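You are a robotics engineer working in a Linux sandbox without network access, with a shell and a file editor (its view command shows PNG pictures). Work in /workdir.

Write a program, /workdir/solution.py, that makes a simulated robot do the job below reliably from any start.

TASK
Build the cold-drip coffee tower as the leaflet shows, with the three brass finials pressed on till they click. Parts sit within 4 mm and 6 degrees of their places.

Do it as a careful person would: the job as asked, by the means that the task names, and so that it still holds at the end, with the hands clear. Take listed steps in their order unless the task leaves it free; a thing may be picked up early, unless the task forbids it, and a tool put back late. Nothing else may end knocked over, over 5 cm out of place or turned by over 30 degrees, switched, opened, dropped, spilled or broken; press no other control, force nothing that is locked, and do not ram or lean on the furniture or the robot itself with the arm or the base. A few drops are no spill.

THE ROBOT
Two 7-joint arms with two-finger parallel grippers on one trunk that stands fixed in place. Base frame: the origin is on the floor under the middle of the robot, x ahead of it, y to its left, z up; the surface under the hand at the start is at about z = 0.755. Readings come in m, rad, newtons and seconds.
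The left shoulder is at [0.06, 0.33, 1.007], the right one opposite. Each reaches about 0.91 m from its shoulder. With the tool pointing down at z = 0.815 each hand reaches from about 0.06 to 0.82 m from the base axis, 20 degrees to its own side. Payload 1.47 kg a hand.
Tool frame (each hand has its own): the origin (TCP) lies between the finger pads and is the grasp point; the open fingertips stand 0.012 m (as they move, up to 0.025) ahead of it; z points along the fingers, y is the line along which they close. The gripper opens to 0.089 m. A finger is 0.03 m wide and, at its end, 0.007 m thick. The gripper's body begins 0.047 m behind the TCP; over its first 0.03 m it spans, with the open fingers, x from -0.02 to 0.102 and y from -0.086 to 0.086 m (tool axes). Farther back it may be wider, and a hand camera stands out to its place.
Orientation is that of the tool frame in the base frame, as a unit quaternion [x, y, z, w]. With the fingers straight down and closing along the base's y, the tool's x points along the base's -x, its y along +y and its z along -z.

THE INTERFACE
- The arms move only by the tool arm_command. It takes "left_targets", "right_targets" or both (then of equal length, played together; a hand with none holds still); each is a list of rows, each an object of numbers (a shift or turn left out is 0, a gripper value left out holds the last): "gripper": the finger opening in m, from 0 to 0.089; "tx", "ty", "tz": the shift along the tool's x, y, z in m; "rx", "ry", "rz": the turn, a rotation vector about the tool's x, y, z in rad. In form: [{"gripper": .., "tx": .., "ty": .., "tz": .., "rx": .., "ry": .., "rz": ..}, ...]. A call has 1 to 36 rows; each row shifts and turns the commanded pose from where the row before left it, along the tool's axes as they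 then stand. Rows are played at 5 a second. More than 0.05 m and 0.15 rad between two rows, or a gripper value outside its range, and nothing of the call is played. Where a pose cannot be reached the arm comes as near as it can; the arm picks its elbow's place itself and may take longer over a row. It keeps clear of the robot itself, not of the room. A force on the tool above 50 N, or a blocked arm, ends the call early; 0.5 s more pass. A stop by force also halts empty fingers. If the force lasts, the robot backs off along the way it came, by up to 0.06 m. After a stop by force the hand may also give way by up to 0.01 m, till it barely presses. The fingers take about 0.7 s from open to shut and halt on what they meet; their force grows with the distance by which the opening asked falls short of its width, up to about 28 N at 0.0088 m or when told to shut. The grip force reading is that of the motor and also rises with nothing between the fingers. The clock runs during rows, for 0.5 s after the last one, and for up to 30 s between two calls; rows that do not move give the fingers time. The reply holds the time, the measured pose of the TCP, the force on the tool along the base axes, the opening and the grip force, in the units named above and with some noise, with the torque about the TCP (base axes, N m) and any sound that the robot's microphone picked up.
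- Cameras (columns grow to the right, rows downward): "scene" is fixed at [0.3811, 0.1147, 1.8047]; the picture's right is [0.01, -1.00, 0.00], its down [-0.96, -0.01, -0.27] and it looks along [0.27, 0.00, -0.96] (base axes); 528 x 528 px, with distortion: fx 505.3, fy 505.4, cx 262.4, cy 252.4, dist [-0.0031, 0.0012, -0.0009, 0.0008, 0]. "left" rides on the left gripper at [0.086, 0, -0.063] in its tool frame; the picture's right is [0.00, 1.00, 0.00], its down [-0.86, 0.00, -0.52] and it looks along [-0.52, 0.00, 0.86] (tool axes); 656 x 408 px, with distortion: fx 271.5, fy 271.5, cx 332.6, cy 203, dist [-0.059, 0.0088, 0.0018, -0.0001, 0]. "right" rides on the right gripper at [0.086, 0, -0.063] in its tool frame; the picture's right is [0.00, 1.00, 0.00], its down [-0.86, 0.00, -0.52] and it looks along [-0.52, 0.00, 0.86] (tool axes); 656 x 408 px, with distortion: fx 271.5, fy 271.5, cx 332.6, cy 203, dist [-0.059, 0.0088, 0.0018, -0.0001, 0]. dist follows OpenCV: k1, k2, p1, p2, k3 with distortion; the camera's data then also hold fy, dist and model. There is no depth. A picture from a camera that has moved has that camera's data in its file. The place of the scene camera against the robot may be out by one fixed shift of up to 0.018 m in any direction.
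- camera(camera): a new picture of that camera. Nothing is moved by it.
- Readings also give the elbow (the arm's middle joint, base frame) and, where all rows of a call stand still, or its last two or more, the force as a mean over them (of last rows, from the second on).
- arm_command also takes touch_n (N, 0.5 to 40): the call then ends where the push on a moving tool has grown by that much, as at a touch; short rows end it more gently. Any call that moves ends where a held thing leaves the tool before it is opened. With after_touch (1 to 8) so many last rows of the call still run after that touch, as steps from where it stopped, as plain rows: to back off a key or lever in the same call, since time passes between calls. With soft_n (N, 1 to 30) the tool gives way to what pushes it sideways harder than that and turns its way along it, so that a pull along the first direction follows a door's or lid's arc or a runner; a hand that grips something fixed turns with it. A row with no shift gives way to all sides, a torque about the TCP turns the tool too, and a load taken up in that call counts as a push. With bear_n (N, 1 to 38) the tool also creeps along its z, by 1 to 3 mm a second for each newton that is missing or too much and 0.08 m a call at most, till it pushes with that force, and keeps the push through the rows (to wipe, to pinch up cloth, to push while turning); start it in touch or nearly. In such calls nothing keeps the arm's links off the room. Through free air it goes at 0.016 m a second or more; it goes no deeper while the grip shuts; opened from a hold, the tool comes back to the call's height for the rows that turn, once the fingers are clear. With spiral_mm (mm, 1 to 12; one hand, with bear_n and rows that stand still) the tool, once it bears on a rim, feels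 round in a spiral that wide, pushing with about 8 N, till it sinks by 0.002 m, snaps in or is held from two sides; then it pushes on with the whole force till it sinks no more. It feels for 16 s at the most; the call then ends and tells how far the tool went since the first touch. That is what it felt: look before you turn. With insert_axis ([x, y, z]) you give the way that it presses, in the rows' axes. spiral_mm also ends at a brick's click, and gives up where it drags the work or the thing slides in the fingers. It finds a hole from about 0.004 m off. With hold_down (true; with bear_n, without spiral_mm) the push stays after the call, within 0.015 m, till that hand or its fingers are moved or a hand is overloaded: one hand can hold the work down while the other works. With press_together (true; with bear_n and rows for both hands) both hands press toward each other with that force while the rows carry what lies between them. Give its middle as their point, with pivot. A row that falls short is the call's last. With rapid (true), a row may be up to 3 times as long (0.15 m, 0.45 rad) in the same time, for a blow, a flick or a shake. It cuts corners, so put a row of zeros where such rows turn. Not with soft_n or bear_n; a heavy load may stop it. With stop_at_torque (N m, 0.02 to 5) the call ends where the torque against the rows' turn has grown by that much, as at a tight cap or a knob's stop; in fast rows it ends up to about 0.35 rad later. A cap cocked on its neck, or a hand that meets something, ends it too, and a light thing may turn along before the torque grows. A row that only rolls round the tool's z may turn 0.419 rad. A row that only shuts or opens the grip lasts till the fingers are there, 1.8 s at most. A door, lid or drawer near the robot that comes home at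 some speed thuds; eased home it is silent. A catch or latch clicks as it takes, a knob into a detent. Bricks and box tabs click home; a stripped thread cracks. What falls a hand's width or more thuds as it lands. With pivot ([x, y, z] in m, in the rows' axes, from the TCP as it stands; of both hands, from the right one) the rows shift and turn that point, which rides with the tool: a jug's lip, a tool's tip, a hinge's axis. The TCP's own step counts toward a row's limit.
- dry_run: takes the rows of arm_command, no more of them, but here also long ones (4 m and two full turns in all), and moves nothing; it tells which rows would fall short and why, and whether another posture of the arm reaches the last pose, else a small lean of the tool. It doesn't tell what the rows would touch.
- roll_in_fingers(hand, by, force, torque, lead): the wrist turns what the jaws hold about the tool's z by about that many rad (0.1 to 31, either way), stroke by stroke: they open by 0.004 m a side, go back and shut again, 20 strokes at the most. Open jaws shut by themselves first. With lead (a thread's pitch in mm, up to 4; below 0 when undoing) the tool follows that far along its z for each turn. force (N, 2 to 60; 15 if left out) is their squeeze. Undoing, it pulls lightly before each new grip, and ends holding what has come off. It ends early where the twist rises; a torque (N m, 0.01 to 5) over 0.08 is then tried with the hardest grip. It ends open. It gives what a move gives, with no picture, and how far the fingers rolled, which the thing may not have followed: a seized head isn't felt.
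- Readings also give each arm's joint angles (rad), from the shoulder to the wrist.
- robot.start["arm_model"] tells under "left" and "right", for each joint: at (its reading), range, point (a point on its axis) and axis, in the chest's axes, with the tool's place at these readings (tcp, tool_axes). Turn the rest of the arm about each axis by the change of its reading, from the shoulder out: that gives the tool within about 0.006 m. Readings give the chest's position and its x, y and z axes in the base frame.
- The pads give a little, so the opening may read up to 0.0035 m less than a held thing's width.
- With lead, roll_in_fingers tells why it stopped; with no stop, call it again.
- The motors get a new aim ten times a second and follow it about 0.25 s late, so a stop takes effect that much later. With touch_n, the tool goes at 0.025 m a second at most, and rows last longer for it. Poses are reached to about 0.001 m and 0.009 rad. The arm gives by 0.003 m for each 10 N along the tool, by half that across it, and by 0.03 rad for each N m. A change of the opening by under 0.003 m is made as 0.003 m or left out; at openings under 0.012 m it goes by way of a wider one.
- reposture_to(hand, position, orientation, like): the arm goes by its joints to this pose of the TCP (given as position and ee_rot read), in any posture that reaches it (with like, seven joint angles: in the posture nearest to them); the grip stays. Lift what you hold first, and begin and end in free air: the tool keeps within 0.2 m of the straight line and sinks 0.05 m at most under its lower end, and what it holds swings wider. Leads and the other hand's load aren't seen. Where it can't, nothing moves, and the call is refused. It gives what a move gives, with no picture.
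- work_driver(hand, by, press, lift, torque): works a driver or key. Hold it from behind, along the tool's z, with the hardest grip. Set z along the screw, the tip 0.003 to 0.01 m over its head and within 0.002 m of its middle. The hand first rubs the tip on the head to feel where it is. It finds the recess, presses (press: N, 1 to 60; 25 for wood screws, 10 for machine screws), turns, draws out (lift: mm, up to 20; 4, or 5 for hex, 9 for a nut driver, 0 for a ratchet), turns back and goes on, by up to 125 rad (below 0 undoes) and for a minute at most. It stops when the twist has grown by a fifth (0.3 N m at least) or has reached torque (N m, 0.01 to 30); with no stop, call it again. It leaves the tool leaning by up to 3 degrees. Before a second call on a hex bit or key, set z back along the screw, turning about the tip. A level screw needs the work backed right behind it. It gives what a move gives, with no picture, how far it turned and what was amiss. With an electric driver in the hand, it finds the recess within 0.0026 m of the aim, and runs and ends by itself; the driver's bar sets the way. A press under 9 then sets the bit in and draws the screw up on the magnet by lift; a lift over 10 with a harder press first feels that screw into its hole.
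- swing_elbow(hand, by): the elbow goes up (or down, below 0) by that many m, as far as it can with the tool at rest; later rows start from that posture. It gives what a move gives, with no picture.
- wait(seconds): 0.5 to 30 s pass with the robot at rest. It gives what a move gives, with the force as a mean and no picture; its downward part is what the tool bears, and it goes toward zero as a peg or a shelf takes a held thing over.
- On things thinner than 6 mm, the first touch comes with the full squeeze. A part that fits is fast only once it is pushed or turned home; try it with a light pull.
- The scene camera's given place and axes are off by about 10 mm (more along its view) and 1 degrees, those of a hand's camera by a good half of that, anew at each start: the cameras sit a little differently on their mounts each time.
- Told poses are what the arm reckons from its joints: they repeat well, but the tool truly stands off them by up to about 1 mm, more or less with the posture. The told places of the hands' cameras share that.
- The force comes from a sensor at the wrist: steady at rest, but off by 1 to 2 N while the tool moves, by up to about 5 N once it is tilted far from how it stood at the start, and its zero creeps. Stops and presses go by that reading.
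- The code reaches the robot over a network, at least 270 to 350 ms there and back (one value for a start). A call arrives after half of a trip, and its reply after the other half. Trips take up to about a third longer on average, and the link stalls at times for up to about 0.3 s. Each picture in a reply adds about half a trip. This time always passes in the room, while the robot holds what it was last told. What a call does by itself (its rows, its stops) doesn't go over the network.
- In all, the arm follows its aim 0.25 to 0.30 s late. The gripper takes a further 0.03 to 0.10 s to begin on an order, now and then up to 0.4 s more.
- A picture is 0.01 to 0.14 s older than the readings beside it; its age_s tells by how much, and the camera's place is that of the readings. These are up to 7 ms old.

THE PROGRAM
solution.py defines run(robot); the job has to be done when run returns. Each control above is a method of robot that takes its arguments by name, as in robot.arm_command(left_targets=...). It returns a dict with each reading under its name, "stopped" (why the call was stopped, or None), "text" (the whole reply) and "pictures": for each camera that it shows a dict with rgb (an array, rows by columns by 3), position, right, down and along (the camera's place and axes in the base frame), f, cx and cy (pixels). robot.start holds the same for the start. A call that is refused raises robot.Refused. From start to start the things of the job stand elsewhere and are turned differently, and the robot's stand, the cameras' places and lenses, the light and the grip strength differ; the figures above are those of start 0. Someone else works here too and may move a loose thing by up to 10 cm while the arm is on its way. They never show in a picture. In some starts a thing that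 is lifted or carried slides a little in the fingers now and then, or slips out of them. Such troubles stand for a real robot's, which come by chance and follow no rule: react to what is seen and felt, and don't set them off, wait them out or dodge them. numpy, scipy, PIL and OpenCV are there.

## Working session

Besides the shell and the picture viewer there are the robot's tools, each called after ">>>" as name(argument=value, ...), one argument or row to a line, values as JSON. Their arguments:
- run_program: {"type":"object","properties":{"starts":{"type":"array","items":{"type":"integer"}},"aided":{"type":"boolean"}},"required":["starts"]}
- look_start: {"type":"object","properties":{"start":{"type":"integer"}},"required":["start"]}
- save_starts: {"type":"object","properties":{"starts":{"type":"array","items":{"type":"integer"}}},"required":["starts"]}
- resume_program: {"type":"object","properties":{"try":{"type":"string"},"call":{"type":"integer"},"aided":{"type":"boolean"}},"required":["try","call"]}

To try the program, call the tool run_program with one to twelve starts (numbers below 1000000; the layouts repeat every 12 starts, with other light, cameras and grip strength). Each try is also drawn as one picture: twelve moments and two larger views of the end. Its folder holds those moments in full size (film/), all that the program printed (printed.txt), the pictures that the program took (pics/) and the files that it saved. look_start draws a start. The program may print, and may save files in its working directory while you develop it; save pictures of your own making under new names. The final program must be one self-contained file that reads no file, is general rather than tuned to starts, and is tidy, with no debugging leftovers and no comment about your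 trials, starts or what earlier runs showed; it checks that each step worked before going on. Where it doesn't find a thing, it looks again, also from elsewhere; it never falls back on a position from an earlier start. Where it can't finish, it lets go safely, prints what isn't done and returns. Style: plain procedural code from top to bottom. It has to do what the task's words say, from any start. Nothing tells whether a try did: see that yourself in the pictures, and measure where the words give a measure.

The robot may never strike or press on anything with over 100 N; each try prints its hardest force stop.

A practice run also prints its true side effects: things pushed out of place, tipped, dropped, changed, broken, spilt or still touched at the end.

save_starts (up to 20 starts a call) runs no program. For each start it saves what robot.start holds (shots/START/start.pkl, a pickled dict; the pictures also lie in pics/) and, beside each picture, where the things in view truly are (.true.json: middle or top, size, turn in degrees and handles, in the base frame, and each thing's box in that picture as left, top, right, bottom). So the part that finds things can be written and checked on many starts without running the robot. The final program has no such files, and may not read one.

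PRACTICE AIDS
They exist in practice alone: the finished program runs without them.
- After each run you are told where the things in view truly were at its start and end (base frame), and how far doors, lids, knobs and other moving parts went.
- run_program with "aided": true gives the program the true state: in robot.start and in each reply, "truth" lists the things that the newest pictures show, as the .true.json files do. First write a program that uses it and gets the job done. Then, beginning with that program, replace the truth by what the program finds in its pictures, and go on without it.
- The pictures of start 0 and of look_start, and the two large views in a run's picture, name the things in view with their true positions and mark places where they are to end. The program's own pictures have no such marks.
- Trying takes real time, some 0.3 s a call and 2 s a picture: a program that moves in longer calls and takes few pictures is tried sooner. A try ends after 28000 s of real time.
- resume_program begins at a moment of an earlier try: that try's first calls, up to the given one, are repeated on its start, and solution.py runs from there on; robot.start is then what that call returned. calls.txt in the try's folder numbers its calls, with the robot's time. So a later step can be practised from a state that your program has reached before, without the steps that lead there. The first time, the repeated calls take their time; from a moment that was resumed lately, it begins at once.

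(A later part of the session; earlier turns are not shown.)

```bash
cd /workdir && cat dev/q3.py; cat dev/drops.py; cat dev/resume.py; cat dev/mkresume.py; cat dev/build.sh; cat dev/trace.py; tail -n 130 runs/017_start1211/calls.txt | cut -c1-150 | head -60
```

```text
"routes for random fallen parts near the tower"
from q2 import *
def seat_for(tower):
    k=len(tower)-1; n=0
    for kind,places,h,depth in STEPS:
        for p in places:
            if n==k:
                for q in places:
                    T=tower[0]['pose']@pose(np.array([*q,h])*MM)
                    if not any(t['kind']==kind and np.linalg.norm(t['pose'][:3,3]-T[:3,3])<.01 for t in tower):
                        return kind,{'pose':T,'on tower':True,'depth':depth*MM,'cost':0}
            n+=1
def trial(label):
    kind,seat=seat_for(TOWER); part=THINGS[-1]
    t0=time.time(); p=choose(kind,seat,0)
    print(label,kind,'at',np.round((middle_of(part)-TOWER[0]['pose'][:3,3])*1000),'tilt %.0f az %.0f'%(tilt_of(part['pose'])/DEG,azimuth(part['pose'][:3,2])/DEG),end=' -> ')
    if not p: print('NO PLAN %.0f s'%(time.time()-t0),flush=True); return
    hand,goal,part=p['hand'],p['goal'],p['part']
    print(hand,p['hold'],f(p['pick']),f(p['place']),'seat' if goal is seat else 'spot %.0f'%(tilt_of(goal['pose'])/DEG),'%.0f s'%(time.time()-t0))
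    print('    to  ',way_for(hand,PARK[hand],raised(p['pick'],ABOVE),p['opening'],None)[1])
    part['grip']=inverse(tool_pose(p['pick']))@squeezed(part,p['hold'],p['pick'][3])
    print('    load',way_for(hand,raised(p['pick'],.025),raised(p['place'],goal['depth']+HOVER),p['hold'][0]*MM,part)[1])
    print('    park',way_for(hand,raised(p['pick'],.03),PARK[hand],p['opening'],None)[1],flush=True)
rng=np.random.default_rng(int(sys.argv[1]))
runs=sorted(os.path.basename(r) for r in glob.glob('/workdir/runs/013*'))
scenes=[]
for run in rng.choice(runs,4,replace=False):
    P=pics(run); seen=set()
    for p in P:
        n=sum(p['tower'])
        if n and n not in seen and n<18: seen.add(n); scenes.append((run,p['things'],p['tower']))
    del P
for k in range(int(sys.argv[2])):
    run,T,flags=scenes[rng.integers(len(scenes))]
    THINGS[:]=[dict(t) for t in T]; TOWER[:]=[t for t,fl in zip(THINGS,flags) if fl]; TOWER.sort(key=lambda t:t['kind']!='base')
    kind,seat=seat_for(TOWER)
    THINGS[:]=[t for t in THINGS if not among(t,loose(kind))]
    for _ in range(200):
        at=TOWER[0]['pose'][:3,3]+level(rng.uniform(0,6.28))*rng.uniform(.04,.2); at[2]=support(at)
        part=resting(kind,at,rng.choice(FALLEN[kind] or (0,))*DEG,rng.uniform(0,6.28))
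        if not collides(part,of_kind('leaflet')[0]) and cKDTree(obstacles()).query(points_of(part)+[0,0,.003])[0].min()>.004: break
    THINGS.append(part)
    trial('%s#%d'%(run[9:],len(TOWER)))


# ======== practice: let parts fall on the way
DROP = {"done": set(), "row": None, "rng": None, "first": 0}


@wrapped("travel")
def _(inner, hand, goal, opening=None, load=None):
    if DROP["rng"] is None:
        DROP["rng"] = np.random.default_rng(int(RIG["robot"].start["pictures"]["left"]["rgb"].sum()))
        DROP["first"] = DROP["rng"].choice([0, 4, 8, 12])
    if load is not None and len(TOWER) not in DROP["done"]:
        DROP["done"].add(len(TOWER))
        if DROP["first"] < len(TOWER) <= DROP["first"] + 5 and DROP["rng"].random() < 0.7:
            DROP["row"] = DROP["rng"].random()
    return inner(hand, goal, opening, load)


@wrapped("play")
def _(inner, hand, rows, **k):
    if DROP["row"] is None:
        return inner(hand, rows, **k)
    share, DROP["row"] = DROP["row"], None
    at = int(1 + share * max(1, len(rows) - 7))
    rows = [dict(row) for row in rows[:at + 2]]
    rows[at]["gripper"] = float(reading(hand, "width")) + 0.005
    inner(hand, rows)
    note("DROP", DEV["tag"], "row", at, mm(tool(hand)[:3, 3]).round(), brief=True)
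    return False


import base64
STATE = b'gASVzB0AAAAAAAAoXZQofZQojARraW5klIwEYmFzZZSMBHBvc2WUjBZudW1weS5fY29yZS5tdWx0aWFycmF5lIwMX3JlY29uc3RydWN0lJOUjAVudW1weZSMB25kYXJyYXmUk5RLAIWUQwFilIeUUpQoSwFLBEsEhpRoCIwFZHR5cGWUk5SMAmY4lImIh5RSlChLA4wBPJROTk5K/////0r/////SwB0lGKJQ4Cb2KxSqHbVv3/qXZuUJe6/AAAAAAAAAACAdWm1isfkP4XqXZuUJe4/l9isUqh21b8AAAAAAAAAAHNFH/jxCro/AAAAAAAAAAAAAAAAAAAAAP///////+8/U83Yzm8n6D8AAAAAAAAAAAAAAAAAAAAAAAAAAAAAAAAAAAAAAADwP5R0lGKMCWFncmVlbWVudJRHP+lKyCRKnep1fZQoaAKMB2xlYWZsZXSUaARoB2gKSwCFlGgMh5RSlChLAUsESwSGlGgUiUOAaVELnPP/7z+Rgtjt9ihsvwAAAAAAAAAApa0Yp1p16T+Rgtjt9ihsP2lRC5zz/+8/AAAAAAAAAAB0VLehbyi6PwAAAAAAAAAAAAAAAAAAAAAAAAAAAADwPylcj8L1KOg/AAAAAAAAAAAAAAAAAAAAAAAAAAAAAAAAAAAAAAAA8D+UdJRiaBlHP+U1TCaR1/51fZQoaAKMBHRyYXmUaARoB2gKSwCFlGgMh5RSlChLAUsESwSGlGgUiUOALSjpcRXV7z87p8hLeyu6vwAAAAAAAAAAELGrZ8BY5D88p8hLeyu6Py0o6XEV1e8/AAAAAAAAAABmdKIT/4LZPwAAAAAAAAAAAAAAAAAAAAAAAAAAAADwPylcj8L1KOg/AAAAAAAAAAAAAAAAAAAAAAAAAAAAAAAAAAAAAAAA8D+UdJRiaBlHP+OYcXz9Z9F1fZQoaAJoI2gEaAdoCksAhZRoDIeUUpQoSwFLBEsEhpRoFIlDgHPExax/8+8/MrZJz2BGrD8AAAAAAAAAAErOBB3OgeQ/MLZJz2BGrL9zxMWsf/PvPwAAAAAAAAAAQ/okBDl8yr8AAAAAAAAAAAAAAAAAAAAAAAAAAAAA8D8pXI/C9SjoPwAAAAAAAAAAAAAAAAAAAAAAAAAAAAAAAAAAAAAAAPA/lHSUYmgZRz/iO5RYkGxIdX2UKGgCjAlkYXJrIHBvc3SUaARoB2gKSwCFlGgMh5RSlChLAUsESwSGlGgUiUOAm9isUqh21b9/6l2blCXuvwAAAAAAAAAA7IT07kPT5j+F6l2blCXuP5fYrFKodtW/AAAAAAAAAAD3GqFvlgm3PwAAAAAAAAAAAAAAAAAAAAD////////vP0shvHQL7Og/AAAAAAAAAAAAAAAAAAAAAAAAAAAAAAAAAAAAAAAA8D+UdJRiaBlHP+lEq0RPlVSMBGhvbGSUSxZLREtWh5SMCW1heSBzd2luZ5SJjARncmlwlGgHaApLAIWUaAyHlFKUKEsBSwRLBIaUaBSJQ4CVR+wTRmXqP5odeMTcod4/RaK87UNB0z9gZWVt/r6avxDQI4BQAOA/Dj/a4xW267+STFJfT317PwD83uXMWzu/fCTsu0Lh0D+06atMPozCP/7yj+ZChO6/aFceTejNtz8AAAAAAAAAAAAAAAAAAAAAAAAAAAAAAAAAAAAAAADwP5R0lGJ1fZQoaAKMA2xpZJRoBGgHaApLAIWUaAyHlFKUKEsBSwRLBIaUaBSJQ4AAAAAAAADwP16mCtSn4RG9AAAAAAAAAAC41Wzl7TLiP16mCtSn4RE9AAAAAAAA8D8AAAAAAAAAAFAAwUk5w9K/AAAAAAAAAAAAAAAAAAAAAAAAAAAAAPA/V2zSuYFQ6D8AAAAAAAAAAAAAAAAAAAAAAAAAAAAAAAAAAAAAAADwP5R0lGJoGUc/507oJMDD5HV9lChoAowJcGFsZSBwb3N0lGgEaAdoCksAhZRoDIeUUpQoSwFLBEsEhpRoFIlDgJvYrFKodtW/f+pdm5Ql7r8AAAAAAAAAAOiE9O5D0+Y/hepdm5Ql7j+X2KxSqHbVvwAAAAAAAAAA9Bqhb5YJtz8AAAAAAAAAAAAAAAAAAAAA////////7z/QDA4tKnHsPwAAAAAAAAAAAAAAAAAAAAAAAAAAAAAAAAAAAAAAAPA/lHSUYmgZRz/nUZZozaumaDlLFks8S06HlGg7iWg8aAdoCksAhZRoDIeUUpQoSwFLBEsEhpRoFIlDgN9GqaRbUek/vE5xFppn3T/IoFJihdXZP5B4lNvVTKC/7n01OacA4D/cdz8F9rXrv8/4dzegb3Y/AKydO92qNb/UpSV8SojWP7K4g2ORSMk/j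98cgc9G7b8Awja1wVe1PwAAAAAAAAAAAAAAAAAAAAAAAAAAAAAAAAAAAAAAAPA/lHSUYnV9lChoAowGZmluaWFslGgEaAdoCksAhZRoDIeUUpQoSwFLBEsEhpRoFIlDgJvYrFKodtW/f+pdm5Ql7r8AAAAAAAAAAOiE9O5D0+Y/hepdm5Ql7j+X2KxSqHbVvwAAAAAAAAAA9Bqhb5YJtz8AAAAAAAAAAAAAAAAAAAAA////////7z+tMRSuv7TvPwAAAAAAAAAAAAAAAAAAAAAAAAAAAAAAAAAAAAAAAPA/lHSUYmgZRz/mzpYyUpm1aDlLE0sDSwuHlGg7iWg8aAdoCksAhZRoDIeUUpQoSwFLBEsEhpRoFIlDgLTmeGuU4tE/yU0u2KWU6L/UGKluLG/iP4DXet/dBpC/gvB4GQIS7r9bDmUuZ+PVv9sfJmC8PCi/AGDoig+BCD96FrUBkjzJPzOVUActUuG/FtF3TCMo6r+AOfOIVp2dPwAAAAAAAAAAAAAAAAAAAAAAAAAAAAAAAAAAAAAAAPA/lHSUYnV9lChoAmgyaARoB2gKSwCFlGgMh5RSlChLAUsESwSGlGgUiUOAm9isUqh21b9/6l2blCXuvwAAAAAAAAAAQLLLCGVu4z+F6l2blCXuP5fYrFKodtW/AAAAAAAAAAB5AKZfUr6qPwAAAAAAAAAAAAAAAAAAAAD////////vP0shvHQL7Og/AAAAAAAAAAAAAAAAAAAAAAAAAAAAAAAAAAAAAAAA8D+UdJRiaBlHP+fePBD9PTFoOWg6aDuJaDxoB2gKSwCFlGgMh5RSlChLAUsESwSGlGgUiUOAmHeP067k7j/CpaAc8sPFPxqDO1MITMk/AKLk2gbAkL8QtGaQQzrGP3Zdv8SIg++/WSgeWKxFT78AhDBPpeQgP4oD0SNS5Mg/yS0JJRgLoj8oTm0La17vv1A04UWS+7c/AAAAAAAAAAAAAAAAAAAAAAAAAAAAAAAAAAAAAAAA8D+UdJRidX2UKGgCjAZjYXJhZmWUaARoB2gKSwCFlGgMh5RSlChLAUsESwSGlGgUiUOAm9isUqh21b9/6l2blCXuvwAAAAAAAAAAgHVptYrH5D+F6l2blCXuP5fYrFKodtW/AAAAAAAAAABzRR/48Qq6PwAAAAAAAAAAAAAAAAAAAAD////////vP0shvHQL7Og/AAAAAAAAAAAAAAAAAAAAAAAAAAAAAAAAAAAAAAAA8D+UdJRiaBlHP+TjsoM4qspoOUs4SxpLK4eUaDuJaDxoB2gKSwCFlGgMh5RSlChLAUsESwSGlGgUiUOAPc2ofWN94z+pVeAeSTnnP5Jb0xCLedQ/QGpxbtcQjL9laFMmT4PoPzWHuAHekeS/JTI11BWIIb8AwLVQ/gT0vrBBZB1pT8o/Vh3EZARhzz9gJQVceFHuv8AFlM68/ag/AAAAAAAAAAAAAAAAAAAAAAAAAAAAAAAAAAAAAAAA8D+UdJRidX2UKGgCjAZmaWx0ZXKUaARoB2gKSwCFlGgMh5RSlChLAUsESwSGlGgUiUOAm9isUqh21b9/6l2blCXuvwAAAAAAAAAAgHVptYrH5D+F6l2blCXuP5fYrFKodtW/AAAAAAAAAABzRR/48Qq6PwAAAAAAAAAAAAAAAAAAAAD////////vPyTws8jukew/AAAAAAAAAAAAAAAAAAAAAAAAAAAAAAAAAAAAAAAA8D+UdJRiaBlHP+OJclkbvhdoOUdAKTMzMzMzM0sySzyHlGg7iWg8aAdoCksAhZRoDIeUUpQoSwFLBEsEhpRoFIlDgB4JtLLIguY/XuuoR14A2r9+sO3mRqniPwCG41vDvqa/d2lLPCcA4L8geVs5ZLbrv742eppxvyS/AACNxLxCBL9119XmtyngP1Y+npyhp9K/4W7vL8/+6b+IyRgBpMixPwAAAAAAAAAAAAAAAAAAAAAAAAAAAAAAAAAAAAAAAPA/lHSUYnV9lChoAmgyaARoB2gKSwCFlGgMh5RSlChLAUsESwSGlGgUiUOAm9isUqh21b9/6l2blCXuvwAAAAAAAAAAVCl8KPcU5D+F6l2blCXuP5fYrFKodtW/AAAAAAAAAACU2nQkC9zEPwAAAAAAAAAAAAAAAAAAAAD////////vP0shvHQL7Og/AAAAAAAAAAAAAAAAAAAAAAAAAAAAAAAAAAAAAAAA8D+UdJRiaBlHP+XItOPInz1oOWg6aDuJaDxoB2gKSwCFlGgMh5RSlChLAUsESwSGlGgUiUOAWuHNyeB07T/GM2xIIITVP8IINUTFesk/8JvZWIZpkb9Dfh1PJePVP2V0UKnrEe6/jbCVeFjDdj8AsN5XVk88vyvVcoiWLsg//fbBTSsesD+NW2ql7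Vvvv2CtcMr+CLg/AAAAAAAAAAAAAAAAAAAAAAAAAAAAAAAAAAAAAAAA8D+UdJRidX2UKGgCjAZub3p6bGWUaARoB2gKSwCFlGgMh5RSlChLAUsESwSGlGgUiUOAAAAAAAAA8D+1kepNRuPSvAAAAAAAAAAAyQF8mpUZ4T+1kepNRuPSPAAAAAAAAPA/AAAAAAAAAABpox8JvIXXvwAAAAAAAAAAAAAAAAAAAAAAAAAAAADwP6WLtsq3J+g/AAAAAAAAAAAAAAAAAAAAAAAAAAAAAAAAAAAAAAAA8D+UdJRiaBlHP+SnDflAq4Z1fZQoaAKMB2JyYWNrZXSUaARoB2gKSwCFlGgMh5RSlChLAUsESwSGlGgUiUOAm9isUqh21b9/6l2blCXuvwAAAAAAAAAAgHVptYrH5D+F6l2blCXuP5fYrFKodtW/AAAAAAAAAABzRR/48Qq6PwAAAAAAAAAAAAAAAAAAAAD////////vP35U76c+H+w/AAAAAAAAAAAAAAAAAAAAAAAAAAAAAAAAAAAAAAAA8D+UdJRiaBlHP+Q8UCtiW8doOUsURz/4AAAAAAAASwqHlGg7iWg8aAdoCksAhZRoDIeUUpQoSwFLBEsEhpRoFIlDgD8pUr/dOe2/gHxkHaCmZz/V8JtlUxDaP2ASULi9HJ4/bY30H/4FaD+TJfy09v/vP2QxiLBey0C/AGBU7qwKE7+SnroIUhDav1bNHriTy0c/FJjuA+c57b9g3iUPfI6oPwAAAAAAAAAAAAAAAAAAAAAAAAAAAAAAAAAAAAAAAPA/lHSUYnV9lChoAmhMaARoB2gKSwCFlGgMh5RSlChLAUsESwSGlGgUiUOAm9isUqh21b9/6l2blCXuvwAAAAAAAAAAQLLLCGVu4z+F6l2blCXuP5fYrFKodtW/AAAAAAAAAAB3AKZfUr6qPwAAAAAAAAAAAAAAAAAAAAD////////vP9AMDi0qcew/AAAAAAAAAAAAAAAAAAAAAAAAAAAAAAAAAAAAAAAA8D+UdJRiaBlHP+SAQG2KMiRoOWhTaDuJaDxoB2gKSwCFlGgMh5RSlChLAUsESwSGlGgUiUOAZla2Jubj7j/CxWy9ss/FP3CdHV45Uck/gF15/2pYkL9sDCoIhznGP+uwwuuQg++/6iKFM9zcUD8AADrv16TcPpvyv++F9Mg/FR5ywCEToT9ezPbeJ17vv2jHnznSHLY/AAAAAAAAAAAAAAAAAAAAAAAAAAAAAAAAAAAAAAAA8D+UdJRidX2UKGgCjAlyZXNlcnZvaXKUaARoB2gKSwCFlGgMh5RSlChLAUsESwSGlGgUiUOAAAAAAAAA8D8MT0lp+UXcvAAAAAAAAAAAEDhCUXOH5j8MT0lp+UXcPAAAAAAAAPA/AAAAAAAAAADJoT0aUR3TvwAAAAAAAAAAAAAAAAAAAAAAAAAAAADwP9Bjjbd9Uug/AAAAAAAAAAAAAAAAAAAAAAAAAAAAAAAAAAAAAAAA8D+UdJRiaBlHP+I9rKUWJwt1fZQoaAKMBmhvbGRlcpRoBGgHaApLAIWUaAyHlFKUKEsBSwRLBIaUaBSJQ4AAAAAAAADwPwsS2Hi4FOE8AAAAAAAAAAAHNgBmGBziPwsS2Hi4FOG8AAAAAAAA8D8AAAAAAAAAABXjs+Mw/Mm/AAAAAAAAAAAAAAAAAAAAAAAAAAAAAPA/7a3N/i9R6D8AAAAAAAAAAAAAAAAAAAAAAAAAAAAAAAAAAAAAAADwP5R0lGJoGWgFjAZzY2FsYXKUk5RoEYwCZjiUiYiHlFKUKEsDaBVOTk5K/////0r/////SwB0lGJDCKJhMiS5POA/lIaUUpR1fZQoaAKMB2NoYW1iZXKUaARoB2gKSwCFlGgMh5RSlChLAUsESwSGlGgUiUOAm9isUqh21b9/6l2blCXuvwAAAAAAAAAAgHVptYrH5D+F6l2blCXuP5fYrFKodtW/AAAAAAAAAABzRR/48Qq6PwAAAAAAAAAAAAAAAAAAAAD////////vP9RiHFrcDuw/AAAAAAAAAAAAAAAAAAAAAAAAAAAAAAAAAAAAAAAA8D+UdJRiaBlHP+DT8k/KELhoOUs0Sx5LMIeUaDuJaDxoB2gKSwCFlGgMh5RSlChLAUsESwSGlGgUiUOAse765dVL5j9whJJ8sbriv3jwOB87ito/4D2ADRX+lL+ik4JenJHkv7k7LzeEg+i/sT/z07z6U78AwD7bEpIKP7+c3HtxYNQ/SsqiRD0B0b+9Y/Fmax7tv+Dh3RXZCKs/AAAAAAAAAAAAAAAAAAAAAAAAAAAAAAAAAAAAAAAA8D+UdJRidX2UKGgCjANwZWeUaARoB2gKSwCFlGgMh5RSlChLAUsESwSGlGgUiUOAAAAAA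AAA8D+MwM4KuU7dPAAAAAAAAAAAZ3VBlicd5j+MwM4KuU7dvAAAAAAAAPA/AAAAAAAAAACeWIl3KP/UPwAAAAAAAAAAAAAAAAAAAAAAAAAAAADwPz71eDcUU+g/AAAAAAAAAAAAAAAAAAAAAAAAAAAAAAAAAAAAAAAA8D+UdJRidX2UKGgCaO5oBGgHaApLAIWUaAyHlFKUKEsBSwRLBIaUaBSJQ4AAAAAAAADwP36txe2fmrc8AAAAAAAAAAAOYdwuOM/nP36txe2fmre8AAAAAAAA8D8AAAAAAAAAAJ09GLacbNI/AAAAAAAAAAAAAAAAAAAAAAAAAAAAAPA/0AavSGRT6D8AAAAAAAAAAAAAAAAAAAAAAAAAAAAAAAAAAAAAAADwP5R0lGJ1fZQoaAJo7mgEaAdoCksAhZRoDIeUUpQoSwFLBEsEhpRoFIlDgAAAAAAAAPA/P5qpUOGs2TwAAAAAAAAAAEHCu6Kv2+U/P5qpUOGs2bwAAAAAAADwPwAAAAAAAAAAF+MqJrS52j8AAAAAAAAAAAAAAAAAAAAAAAAAAAAA8D+etve5TlHoPwAAAAAAAAAAAAAAAAAAAAAAAAAAAAAAAAAAAAAAAPA/lHSUYnV9lChoAmjuaARoB2gKSwCFlGgMh5RSlChLAUsESwSGlGgUiUOAAAAAAAAA8D9S0bfpGI3QPAAAAAAAAAAA1gh7esCN5z9S0bfpGI3QvAAAAAAAAPA/AAAAAAAAAAC/6bwxWSnYPwAAAAAAAAAAAAAAAAAAAAAAAAAAAADwP0XIWNeEUug/AAAAAAAAAAAAAAAAAAAAAAAAAAAAAAAAAAAAAAAA8D+UdJRidX2UKGgCaO5oBGgHaApLAIWUaAyHlFKUKEsBSwRLBIaUaBSJQ4AAAAAAAADwP/X7yOK9kNS8AAAAAAAAAADUAC49tI7lP/X7yOK9kNQ8AAAAAAAA8D8AAAAAAAAAACzP6gt9tuA/AAAAAAAAAAAAAAAAAAAAAAAAAAAAAPA/jXfHtbxR6D8AAAAAAAAAAAAAAAAAAAAAAAAAAAAAAAAAAAAAAADwP5R0lGJ1fZQoaAJo7mgEaAdoCksAhZRoDIeUUpQoSwFLBEsEhpRoFIlDgAAAAAAAAPA/ppV1p+OnwbwAAAAAAAAAACgeB6N5Ruc/ppV1p+OnwTwAAAAAAADwPwAAAAAAAAAAqIBFEQ5o3j8AAAAAAAAAAAAAAAAAAAAAAAAAAAAA8D+mHgzXw1HoPwAAAAAAAAAAAAAAAAAAAAAAAAAAAAAAAAAAAAAAAPA/lHSUYnV9lChoAowGY29sbGFylGgEaMl1fZQoaAJoTGgEaAdoCksAhZRoDIeUUpQoSwFLBEsEhpRoFIlDgJvYrFKodtW/f+pdm5Ql7r8AAAAAAAAAAFQpfCj3FOQ/hepdm5Ql7j+X2KxSqHbVvwAAAAAAAAAAktp0JAvcxD8AAAAAAAAAAAAAAAAAAAAA////////7z/QDA4tKnHsPwAAAAAAAAAAAAAAAAAAAAAAAAAAAAAAAAAAAAAAAPA/lHSUYmgZaNZo2UMIusHolb+P5j+UhpRSlGg5aFNoO4hoPGgHaApLAIWUaAyHlFKUKEsBSwRLBIaUaBSJQ4B1WceE4Z67P2c4fsddKVw/ZeUjxCrQ7z/g5xUSoh+0v04c4BiBSXW/1d5ZKt7/77/e481PochiPwBgbLhHBi2/+KX7ZBHQ7z8QPbX7Fy12v5iq2XEunru/ANPrAs93mT8AAAAAAAAAAAAAAAAAAAAAAAAAAAAAAAAAAAAAAADwP5R0lGJ1fZQoaAJoqmgEaAdoCksAhZRoDIeUUpQoSwFLBEsEhpRoFIlDgJvYrFKodtW/f+pdm5Ql7r8AAAAAAAAAAIB1abWKx+Q/hepdm5Ql7j+X2KxSqHbVvwAAAAAAAAAAc0Uf+PEKuj8AAAAAAAAAAAAAAAAAAAAA////////7z9befUo1GLvPwAAAAAAAAAAAAAAAAAAAAAAAAAAAAAAAAAAAAAAAPA/lHSUYmgZRz/kSlXkTiO7aDlosWg7iWg8aAdoCksAhZRoDIeUUpQoSwFLBEsEhpRoFIlDgAAR6YbWNt0/16PCg51Y6b/x+ytdU/DZP4CJjjioFJw/DV/P0wu6679Yc1E1ovPfvxwEwZtBpCk/AECGPH57Ab9O1eBhOeHJP4e4QF4Le9a/Lyl4bgRB7b9gyZ+KBHSqPwAAAAAAAAAAAAAAAAAAAAAAAAAAAAAAAAAAAAAAAPA/lHSUYnV9lChoAmhbaARoB2gKSwCFlGgMh5RSlChLAUsESwSGlGgUiUOApiDKAllzpz/80hwSwfTuP8IuLp2o5M+/vNuGHOIR5D/ymzEgI/WHv3+XZemn28+/SJSBsKH97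r+zHv5J9M+/v/CF33rX9u+/BnTulQw0qD8r1DhpBdQVv+M3VDkaoeg/AAAAAAAAAAAAAAAAAAAAAAAAAAAAAAAAAAAAAAAA8D+UdJRiaBlHP+Hvby96EWx1ZV2UKIiJiYmIiYiIiIiIiImIiImJiImJiYmJiYmIiIllfZQojARsZWZ0lGgHaApLAIWUaAyHlFKUKEsBSwRLBIaUaBSJQ4A0j6b7CMNUvwq7En81YOu/kquI1ueR4L+whrOLABm5Pz1b8Cf8/+8/jZzhAclWNr9ijdXhXN5ev2t8O8gZKHu/KBAQKh2EVz86aMHa6pHgv+43HR0zYOs/nliJo8ijr78AAAAAAAAAAAAAAAAAAAAAAAAAAAAAAAAAAAAAAADwP5R0lGKMBXJpZ2h0lGgHaApLAIWUaAyHlFKUKEsBSwRLBIaUaBSJQ4ApibpCzHSCP066QXrHRuu/lkZpkQO74L8lOMk8s+22P0jldYOj/+8/Y2i4mSGQgj/XzbrV8yNkPyr+Nzr+FWm/XFoPnlKnZT+BT5KtAbvgv9ka2vEjR+s/HEFQt8dhsr8AAAAAAAAAAAAAAAAAAAAAAAAAAAAAAAAAAAAAAADwP5R0lGJ1jARsZWZ0lHSULg=='


@wrapped("install")
def _(inner, kind, offset, depth):
    there = [t for t in TOWER if t["kind"] == kind and np.linalg.norm(t["pose"][:3, 3] - apply(TOWER[0]["pose"], offset)) < .01]
    RIG["clicked"] = bool(there)
    return there[0] if there else inner(kind, offset, depth)


def go_on(robot):
    things, flags, mounts, hand = pickle.loads(base64.b64decode(STATE))
    RIG.update(robot=robot, now=robot.start, clicked=False)
    THINGS[:] = things
    TOWER[:] = sorted([t for t, w in zip(things, flags) if w], key=lambda t: t["kind"] != "base")
    for h in HANDS:
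        RIG[h] = dict(mount=mounts[h], aim=tool(h), doubt=DEAD_BAND, heading=stance_of(tool(h))[3])
    globals()["survey"] = lambda: True
    if lacking(PARTS):
        seek(tool(hand)[:3, 3])
    print(build())
    for h in HANDS:
        park(h)


def run(robot, outer=run):
    outer(robot, go_on)
"mkresume.py RUN PIC: writes dev/resume.py, which goes on from the state at that picture"
from vlib import *
import base64
P=pics(sys.argv[1]); k=int(sys.argv[2]); p=P[k]
state=(p['things'],p['tower'],{h:[q for q in P[:k+1] if q['cam']==h][-1]['mount'] for h in HANDS},p['cam'])
open('/workdir/dev/resume.py','w').write('''

import base64
STATE = %r


@wrapped("install")
def _(inner, kind, offset, depth):
    there = [t for t in TOWER if t["kind"] == kind and np.linalg.norm(t["pose"][:3, 3] - apply(TOWER[0]["pose"], offset)) < .01]
    RIG["clicked"] = bool(there)
    return there[0] if there else inner(kind, offset, depth)


def go_on(robot):
    things, flags, mounts, hand = pickle.loads(base64.b64decode(STATE))
    RIG.update(robot=robot, now=robot.start, clicked=False)
    THINGS[:] = things
    TOWER[:] = sorted([t for t, w in zip(things, flags) if w], key=lambda t: t["kind"] != "base")
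    for h in HANDS:
        RIG[h] = dict(mount=mounts[h], aim=tool(h), doubt=DEAD_BAND, heading=stance_of(tool(h))[3])
    globals()["survey"] = lambda: True
    if lacking(PARTS):
        seek(tool(hand)[:3, 3])
    print(build())
    for h in HANDS:
        park(h)


def run(robot, outer=run):
    outer(robot, go_on)
''' % base64.b64encode(pickle.dumps(state)))
#!/bin/bash
cd /workdir; cat src/[a-e]_*.py > solution.py
if [ "$1" = dev ]; then cat dev/truthlib.py dev/trace.py $2 >> solution.py; fi
python -m py_compile solution.py && wc -l solution.py


# ======== development logging
import pickle, time, traceback, builtins
LOG, PICS, BRIEF, DEV = [], [], [""], {"truth": None, "tag": "", "t0": time.time()}
np.set_printoptions(suppress=True, linewidth=220, precision=4)


def note(*a, brief=False):
    line = "%6.1f " % RIG["now"]["time"] + " ".join(str(x) for x in a)
    LOG.append(line)
    if brief:
        BRIEF.append(line)


def mm(v):
    return np.round(np.asarray(v) * 1000, 1)


def versus(part):
    if not DEV["truth"]:
        return ""
    c = [t for t in world_from_truth(DEV["truth"]) if t["kind"] == part["kind"]]
    if not c:
        return "no truth"
    t = min(c, key=lambda t: np.linalg.norm(t["centre"] - middle_of(part)))
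    d = middle_of(part) - (t["centre"] if t["tilt"] > 8 else middle_of(t))
    if np.linalg.norm(d) > .04 and part["kind"] == "finial":
        return "no truth"
    yaw = " yaw %.1f" % (nearest_turn(azimuth(part["pose"][:3, 0]) - azimuth(t["pose"][:3, 0]), 0, THIRDS[1]) / DEG) if part["kind"] in ("base", "bracket") else ""
    return "err %s tilt %.1f/%s%s" % (mm(d), tilt_of(part["pose"]) / DEG, t["tilt"], yaw)


def wrapped(name):
    def deco(f):
        inner = globals()[name]
        globals()[name] = lambda *a, **k: f(inner, *a, **k)
    return deco


@wrapped("order")
def _(inner, control, **k):
    r = inner(control, **k)
    hand = k.get("hand") or ("left" if "left_targets" in k else "right")
    now = RIG["now"]
    rows = k.get(hand + "_targets", ())
    sag = arm_posture(hand, tool(hand))[5] - reading(hand, "elbow")
    note("   ", control[:7], hand[0], len(rows) or np.round(k.get("by", 0), 3), mm(tool(hand)[:3, 3]), np.round(stance_of(tool(hand))[3:] / DEG, 1), "F", reading(hand, "contact_force"), "w", mm(reading(hand, "width")),
         reading(hand, "finger_force"), "q", reading(hand, "joint angles").round(1), "sag", mm(sag).round(), now.get("heard") or "", (now.get("stopped") or "")[:90], "" if r or now.get("stopped") else "REFUSED")
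    if "short" in now.get("text", "") or "reach" in now.get("text", ""):
        note("!! text", [l for l in now["text"].splitlines() if "short" in l or "reach" in l][0][:200], brief=True)
    if now.get("heard") and now["heard"] != "snap" or now.get("stopped") and "touch_n" not in k:
        note("!!", DEV["tag"], now.get("heard"), (now.get("stopped") or "")[:80], brief=True)
    return r


def look(hand):
    r = RIG["robot"].camera(camera=hand)
    DEV["truth"] = r.get("truth")
    if r.get("heard"):
        note("!! heard in camera call", r["heard"], brief=True)
    PICS.append(dict(tag="%d %s" % (len(PICS), DEV["tag"]), cam=hand, pic=r["pictures"][hand], truth=r.get("truth"), things=[dict(t) for t in THINGS],
                     tower=[among(t, TOWER) for t in THINGS], mount=RIG[hand]["mount"], read={k: v for k, v in RIG["now"].items() if k not in ("pictures", "text", "truth")}))
    note("  pic", len(PICS) - 1)
    return make_view(hand, r["pictures"][hand], tool(hand), float(reading(hand, "width")))


@wrapped("survey")
def _(inner):
    DEV["tag"] = "survey"
    r = inner()
    DEV["truth"] = RIG["robot"].start.get("truth")
    for t in THINGS:
        if "agreement" in t:
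            note("  ", t["kind"], mm(t["pose"][:3, 3]), "%.2f" % t["agreement"], "tilt %.0f yaw %.0f" % (tilt_of(t["pose"]) / DEG, azimuth(t["pose"][:3, 0]) / DEG), versus(t))
    note("survey", r, "pics", len(PICS), "lacking", lacking(SETTING + PARTS + ["holder"]), "real %.0f s" % (time.time() - DEV["t0"]), brief=True)
    return r


@wrapped("recognise")
def _(inner, views, wanted, *a):
    n, t0 = len(THINGS), time.time()
    r = inner(views, wanted, *a)
    if not wanted:
        return r
    note("recognise", len(wanted), "%.0f s" % (time.time() - t0), [(t["kind"], mm(middle_of(t)).round().tolist(), round(tilt_of(t["pose"]) / DEG), round(t["agreement"], 2)) for t in THINGS[n:]] if len(wanted) < 4 else "",
         brief=DEV["tag"] != "survey")
    return r


@wrapped("plan_transfer")
def _(inner, *a):
    r = inner(*a)
    if r[1]:
        r[1]["cost"] = r[0]
    return r


@wrapped("choose")
def _(inner, kind, seat, attempt):
    t0 = time.time()
    p = inner(kind, seat, attempt)
    DEV["tag"] = "%s#%d" % (kind, len(TOWER))
    if p:
        note("==", DEV["tag"], p["hand"], "open", mm(p["opening"]), "pick", mm(p["pick"][:3]).round(), np.round(p["pick"][3:] / DEG), "place", mm(p["place"][:3]).round(), np.round(p["place"][3:] / DEG),
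             "seat" if p["goal"] is seat else "SPOT %.0f hold %s skew %.0f" % (tilt_of(p["goal"]["pose"]) / DEG, p["hold"], skew_of(p["part"], p["pick"][3]) / DEG), "cost %.1f" % p["cost"], "%.1f s" % (time.time() - t0),
             brief=leaning(p["part"]) or p["goal"] is not seat)
    else:
        note("!! no plan", DEV["tag"], brief=True)
    return p


@wrapped("winding_route")
def _(inner, start, goal, free):
    t0 = time.time()
    r = inner(start, goal, free)
    note("!! == winding", DEV["tag"], mm(start[:3]).round(), mm(goal[:3]).round(), r and len(r), "%.1f s" % (time.time() - t0), brief=True)
    return r


@wrapped("plain_route")
def _(inner, start, goal, crowding, loaded):
    t0 = time.time()
    r = inner(start, goal, crowding, loaded)
    swerve = min(start[0], goal[0]) - min(stance[0] for stance in [start, *(r or [])])
    if r is None or swerve > .005 and loaded or time.time() - t0 > 3:
        note("!! == plain", DEV["tag"], mm(start[:3]).round(), mm(goal[:3]).round(), "NONE" if r is None else "swerve %.0f" % (swerve * 1000), "goal %.2f" % crowding(goal), "%.1f s" % (time.time() - t0), brief=r is None)
    return r


@wrapped("relocate")
def _(inner, part, view, reach, least):
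    before = part["pose"]
    r = inner(part, view, reach, least)
    note("  relocate", r, "a %.2f" % traced(part, [view]), "moved", mm(part["pose"][:3, 3] - before[:3, 3]), versus(part))
    if not r:
        note("!!", DEV["tag"], "not there, a %.2f" % traced(part, [view]), versus(part), brief=True)
    return r


@wrapped("measure_grip")
def _(inner, hand, part, view):
    before = tool(hand) @ part["grip"]
    inner(hand, part, view)
    d = part["pose"][:3, 3] - before[:3, 3]
    note("  grip", DEV["tag"], "a %.2f" % traced(part, [view]), "slid", mm(d), versus(part), brief=np.linalg.norm(d) > .006)


@wrapped("measure_tower")
def _(inner, view, seat):
    before = seat["pose"]
    r = inner(view, seat)
    m, s = np.sum([outline_match([view], thing, THINGS) for thing in TOWER], axis=0)[:, 0]
    note("  tower", r, "a %.2f" % (m / s), "seat moved", mm(seat["pose"][:3, 3] - before[:3, 3]), versus(TOWER[0]), brief=not r)
    return r


@wrapped("lower")
def _(inner, hand, part, seat, heading):
    n = len(PICS)
    r = inner(hand, part, seat, heading)
    note("  lower", DEV["tag"], r, "tries", len(PICS) - n, "foot-seat", mm((tool(hand) @ part["grip"] - seat["pose"])[:3, 3]), brief=not r or len(PICS) - n > 1)
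    return r


@wrapped("sits")
def _(inner, hand, part, seat):
    n, keep = len(PICS), []
    global traced
    plain = traced
    def spy(thing, views):
        a = plain(thing, views)
        keep.append("a %.2f off %s tilt %.1f" % (a, mm((thing["pose"] - seat["pose"])[:3, 3]), tilt_of(thing["pose"]) / DEG))
        return a
    traced = spy
    r = inner(hand, part, seat)
    traced = plain
    note("  sits", DEV["tag"], r, keep, versus(part), brief=not r or len(PICS) - n > 1)
    return r


@wrapped("press_home")
def _(inner, finial):
    n = len(LOG)
    r = inner(finial)
    note("  press", r, "calls", len(LOG) - n, brief=not r)
    return r


def run(robot, inner=run):
    try:
        inner(robot)
    except Exception:
        BRIEF.append(traceback.format_exc()[-900:])
    finally:
        pickle.dump(PICS, open("pics.pkl", "wb"))
        open("log.txt", "w").write("\n".join(LOG) + "\n")
        open("brief.txt", "w").write("\n".join(BRIEF) + "\n")
        print("" if len(BRIEF[-1]) < 400 else BRIEF[-1])
        print("real %.0f s" % (time.time() - DEV["t0"]))
292 788.1 s swing_elbow
293 789.3 s arm_command
294 789.6 s camera
295 800.5 s arm_command
296 800.7 s camera
297 804.8 s arm_command
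298 805.1 s camera
299 810.2 s arm_command
300 810.5 s camera
301 846.2 s arm_command
302 846.5 s camera
303 850.5 s arm_command
304 850.8 s camera
305 855.7 s arm_command
306 857.3 s swing_elbow
307 858.6 s arm_command
308 858.8 s camera
309 869.8 s arm_command
310 870.1 s camera
311 874.2 s arm_command
312 874.5 s camera
313 879.6 s arm_command
314 879.9 s camera
315 915.8 s arm_command
316 916.1 s camera
317 920.2 s arm_command
318 920.4 s camera
319 925.4 s arm_command
320 927.1 s swing_elbow
321 928.3 s arm_command
322 928.5 s camera
323 959.8 s arm_command
324 960.0 s camera
325 964.1 s arm_command
326 964.4 s camera
327 969.2 s arm_command
328 969.5 s camera
329 979.6 s arm_command
330 979.9 s camera
331 983.9 s arm_command
332 984.2 s camera
333 989.0 s arm_command
334 990.7 s swing_elbow
335 992.0 s arm_command
336 992.2 s camera
337 1022.5 s arm_command
338 1022.8 s camera
339 1026.8 s arm_command
340 1027.1 s camera
341 1032.1 s arm_command
342 1032.4 s camera
343 1042.5 s arm_command
344 1042.8 s camera
345 1046.8 s arm_command
346 1047.1 s camera
347 1052.0 s arm_command
348 1053.7 s swing_elbow
349 1054.9 s arm_command
350 1055.2 s camera
351 1082.8 s arm_command
```

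View /workdir/runs/017_start1211/film.png

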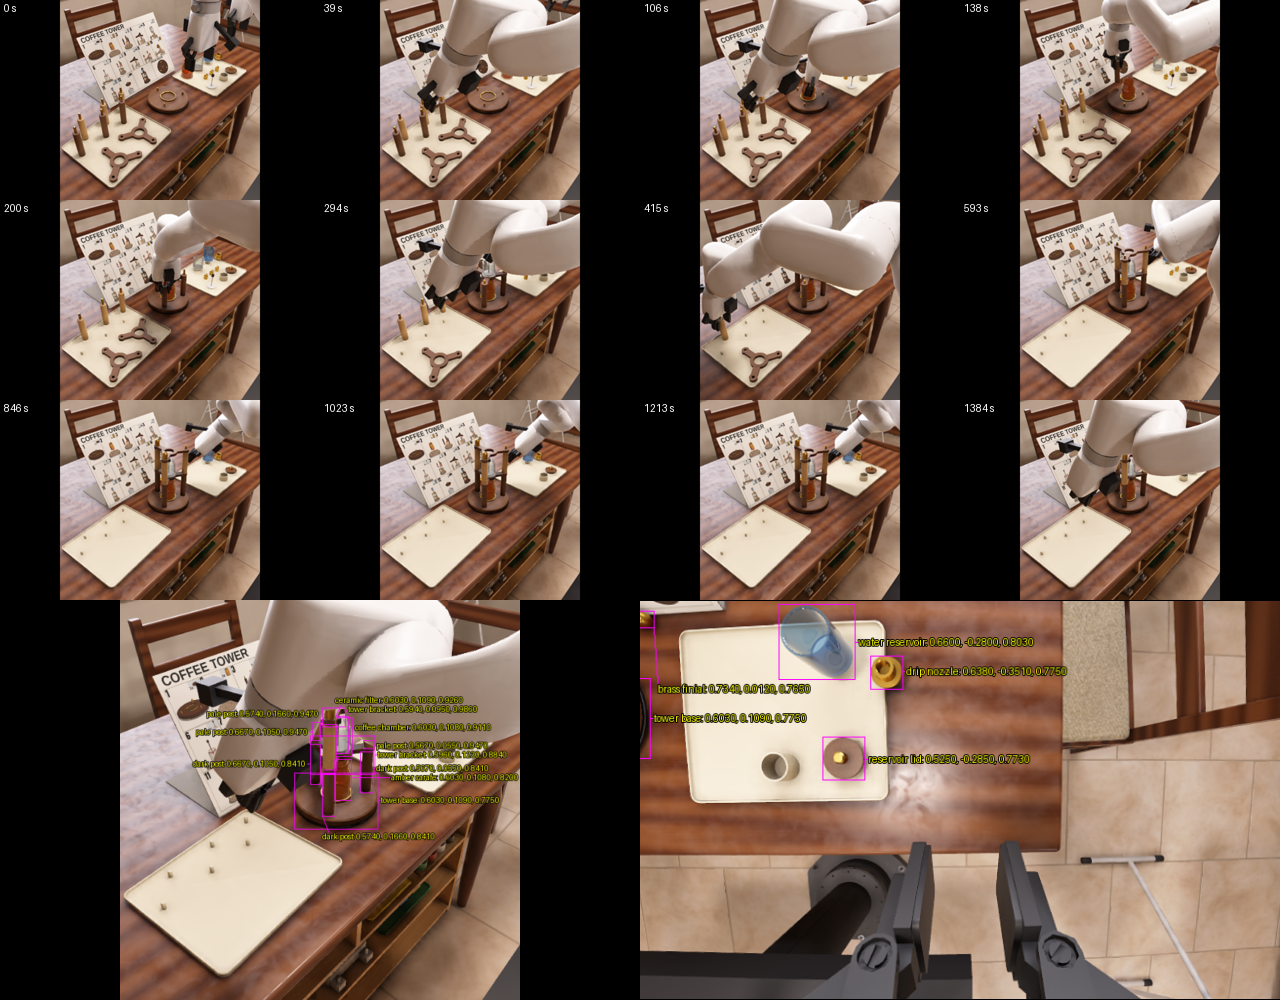

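```bash
cd /workdir && cat dev/q2.py | head -40; cat dev/vlib.py; ls runs | grep -E "start(215|227|11|311)$"; ls runs/017_start1211/pics | tail -8; sed -n 1,258p src/d_find.py | grep -n "^def \|^[A-Z_]* =" 
```

```text
from vlib import *
f=lambda s:np.r_[s[:3]*1000,s[3:]/DEG].round().astype(int).tolist()
def way_for(hand,start,goal,opening,load,show=False):
    t0=time.time()
    crowding=crowding_between(hand,start,goal,margin_for(hand,opening,load))
    way=plain_route(start,goal,crowding,load is not None); how='plain'
    for most in (0.2,0.55):
        if way is None and crowding(goal)<most:
            way=winding_route(start,goal,lambda s:crowding(s)<most); how='wind%.2f'%most
    dt=time.time()-t0
    if way is None: return None,'NONE start %.2f goal %.2f %.1fs'%(crowding(start),crowding(goal),dt)
    pts=obstacles(load); boxes=hand_boxes(opening); S=along([start,*way],.005,.03)
    rooms=[room(hand,s,boxes,pts) for s in S]
    gaps=[cKDTree(pts).query(apply(tool_pose(s)@load['grip'],SHAPES[load['kind']]['points']))[0].min() for s in S[::3]] if load else [1]
    if show:
        for s in S[::3]: print(f(s),'room %.0f strain %.2f'%(room(hand,s,boxes,pts)*1000,strain(hand,s)))
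    return way,'%s n%d room %.0f (ends %.0f %.0f) gap %.0f strain %.2f swerve %.0f %.1fs'%(how,len(along([start,*way],.035,.13)),min(rooms)*1000,room(hand,start,boxes,pts)*1000,rooms[-1]*1000,min(gaps)*1000,max(strain(hand,s) for s in S),1000*(min(start[0],goal[0])-min(s[0] for s in S+[start])),dt)
if __name__=='__main__':
    T,lid,hand,st,goal,op=pickle.load(open('/tmp/route_212.pkl','rb')); THINGS[:]=T
    way,txt=way_for(hand,st,goal,op,lid,True); print(txt, way and [f(s) for s in way])
import sys; sys.path.insert(0,'/workdir/dev')
from common import *
import cv2, os
from view import sheet
from scipy.spatial.transform import Rotation as Rot
G=load('src/a_geometry.py','src/b_motion.py','src/c_vision.py','src/d_find.py','src/e_task.py','dev/truthlib.py')
globals().update({k:v for k,v in G.items() if not k.startswith('__')})
RUNS=sorted(os.path.basename(r) for r in glob.glob('/workdir/runs/00[567]*'))
def pics(run): return pickle.load(open('/workdir/runs/%s/pics.pkl'%run,'rb'))
def tool_of(p):
    h=p['cam']; return pose(p['read'][h+'_position'],Rot.from_quat(p['read'][h+'_ee_rot']).as_rotvec())
def told(pic):
    T=np.eye(4); T[:3,:3]=np.array([pic['right'],pic['down'],pic['along']]).T; T[:3,3]=pic['position']
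    U,_,V=np.linalg.svd(T[:3,:3]); T[:3,:3]=U@V
    return T
def nominal(P,h):
    p=[p for p in P if p['cam']==h][0]; return inverse(tool_of(p))@told(p['pic'])
def view_of(p): return make_view(p['cam'],p['pic'],tool_of(p),p['read'][p['cam']+'_width'])
def draw(view,things,others=(),scale=2,crop=None):
    im=cv2.resize((255*(view['rgb']/255.)**0.8).astype(np.uint8),None,fx=scale,fy=scale,interpolation=cv2.INTER_CUBIC)
    allp=[]
    for t in things:
        px=sight(view,t,others)[1]; allp.append(px)
        for u in (px+.5)*scale-.5: cv2.circle(im,tuple(int(round(v*16)) for v in u),12,(0,255,0),-1,cv2.LINE_AA,4)
    if crop and len(np.vstack(allp)):
        a=np.vstack(allp); c=((a.min(0)+a.max(0))/2*scale).astype(int)
        im=np.pad(im,((crop,crop),(crop,crop),(0,0)))[c[1]+crop//2:c[1]+crop//2+crop,c[0]+crop//2:c[0]+crop//2+crop]
    return im
def twist(A,B):
    D=inverse(A)@B; return np.r_[D[:3,3]*1000,turn_between(A,B)/DEG]
NOM=pose((0.086,0,-0.063)); NOM[:3,:3]=[[0,-.8556,-.5177],[1,0,0],[0,-.5177,.8556]]
NOM[:3,:3]=Rot.from_matrix(NOM[:3,:3]).as_matrix()
def scene_at(p, W0=None):
    "true things in this picture, upright only"
    return [t for t in world_from_truth(p['truth']) if t['tilt']<=1]
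def plane(view,o,u,v,ur,vr,ppm=4,step=10):
    a=np.arange(ur[0],ur[1],1/ppm); b=np.arange(vr[1],vr[0],-1/ppm)
    pts=np.array(o)+(a[None,:,None]*np.array(u)+b[:,None,None]*np.array(v))/1000
    uv=pixels_of(view,apply(inverse(camera(view)),pts)).astype(np.float32)
    im=cv2.remap(view['rgb'],uv,None,cv2.INTER_CUBIC); g=im.copy()
    for t in range(-500,500,step):
        X=int((t-ur[0])*ppm); Y=int((vr[1]-t)*ppm)
        cv2.line(g,(X,0),(X,im.shape[0]),(0,200,0),1); cv2.line(g,(0,Y),(im.shape[1],Y),(0,200,0),1)
    im=cv2.addWeighted(im,.75,g,.25,0)
    for t in range(-500,500,2*step):
        cv2.putText(im,str(t),(int((t-ur[0])*ppm)+2,im.shape[0]-4),0,.4,(0,0,255),1); cv2.putText(im,str(t),(2,int((vr[1]-t)*ppm)-2),0,.4,(0,0,255),1)
    return im
007_start11
010_start215
013_start227
016_start311
466_left.json
466_left.png
468_left.json
468_left.png
470_left.json
470_left.png
474_left.json
474_left.png
7:COLOURS = {"base": WOOD, "bracket": WOOD, "hub": WOOD, "lid": WOOD, "dark post": WOOD, "finial": BRASS, "nozzle": BRASS,
11:FALLEN = {"carafe": (90, 100), "dark post": (90,), "pale post": (90,), "chamber": (90, 180), "filter": (104,),
13:CLUTTER = 0.25
16:def grid(step, *reaches):
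22:def spots(view, thing, points, shifts):
31:def outline_match(views, thing, others, shifts=np.zeros((1, 3)), most=1000):
44:def colour_match(views, thing, shifts=np.zeros((1, 3)), probes=None, colour=None):
56:def framing(views, thing):
60:def showing(views, thing):
65:def of_kind(kind):
69:def support(place):
81:def resting(kind, over, tilt=0.0, yaw=0.0):
88:def attitudes_of(kind, tilts):
95:def spins(thing):
100:def turned(thing, turn):
105:def unexplained(view, slack):
115:def guesses(kind, views, tiles, attitudes, rises=(0,)):
140:def home_in(thing, views, others, shifts, turns=((0, 0, 0),)):
151:def traced(thing, views):
157:def agreement(thing, views):
162:def unlike(things, count, gap, angle):
173:def standing_candidates(kind, views, tiles, count):
186:def fit_fallen(thing, views, bare, props):
204:def fallen_candidates(kind, views, tiles, count):
217:def collides(thing, other):
228:def recognise(views, wanted, tiles, likeliest, least, fallen_too=()):
242:FINGER = (((15.5, 51.6, -2), (15.5, 51.5, 9)), ((15.5, 50.3, 9.9), (15.5, 47, 9.7)),
244:MOUNT_GIVE = give((5, 5, 8), (0.4, 0.4, 0.3))
247:def sight_fingers(views):
```

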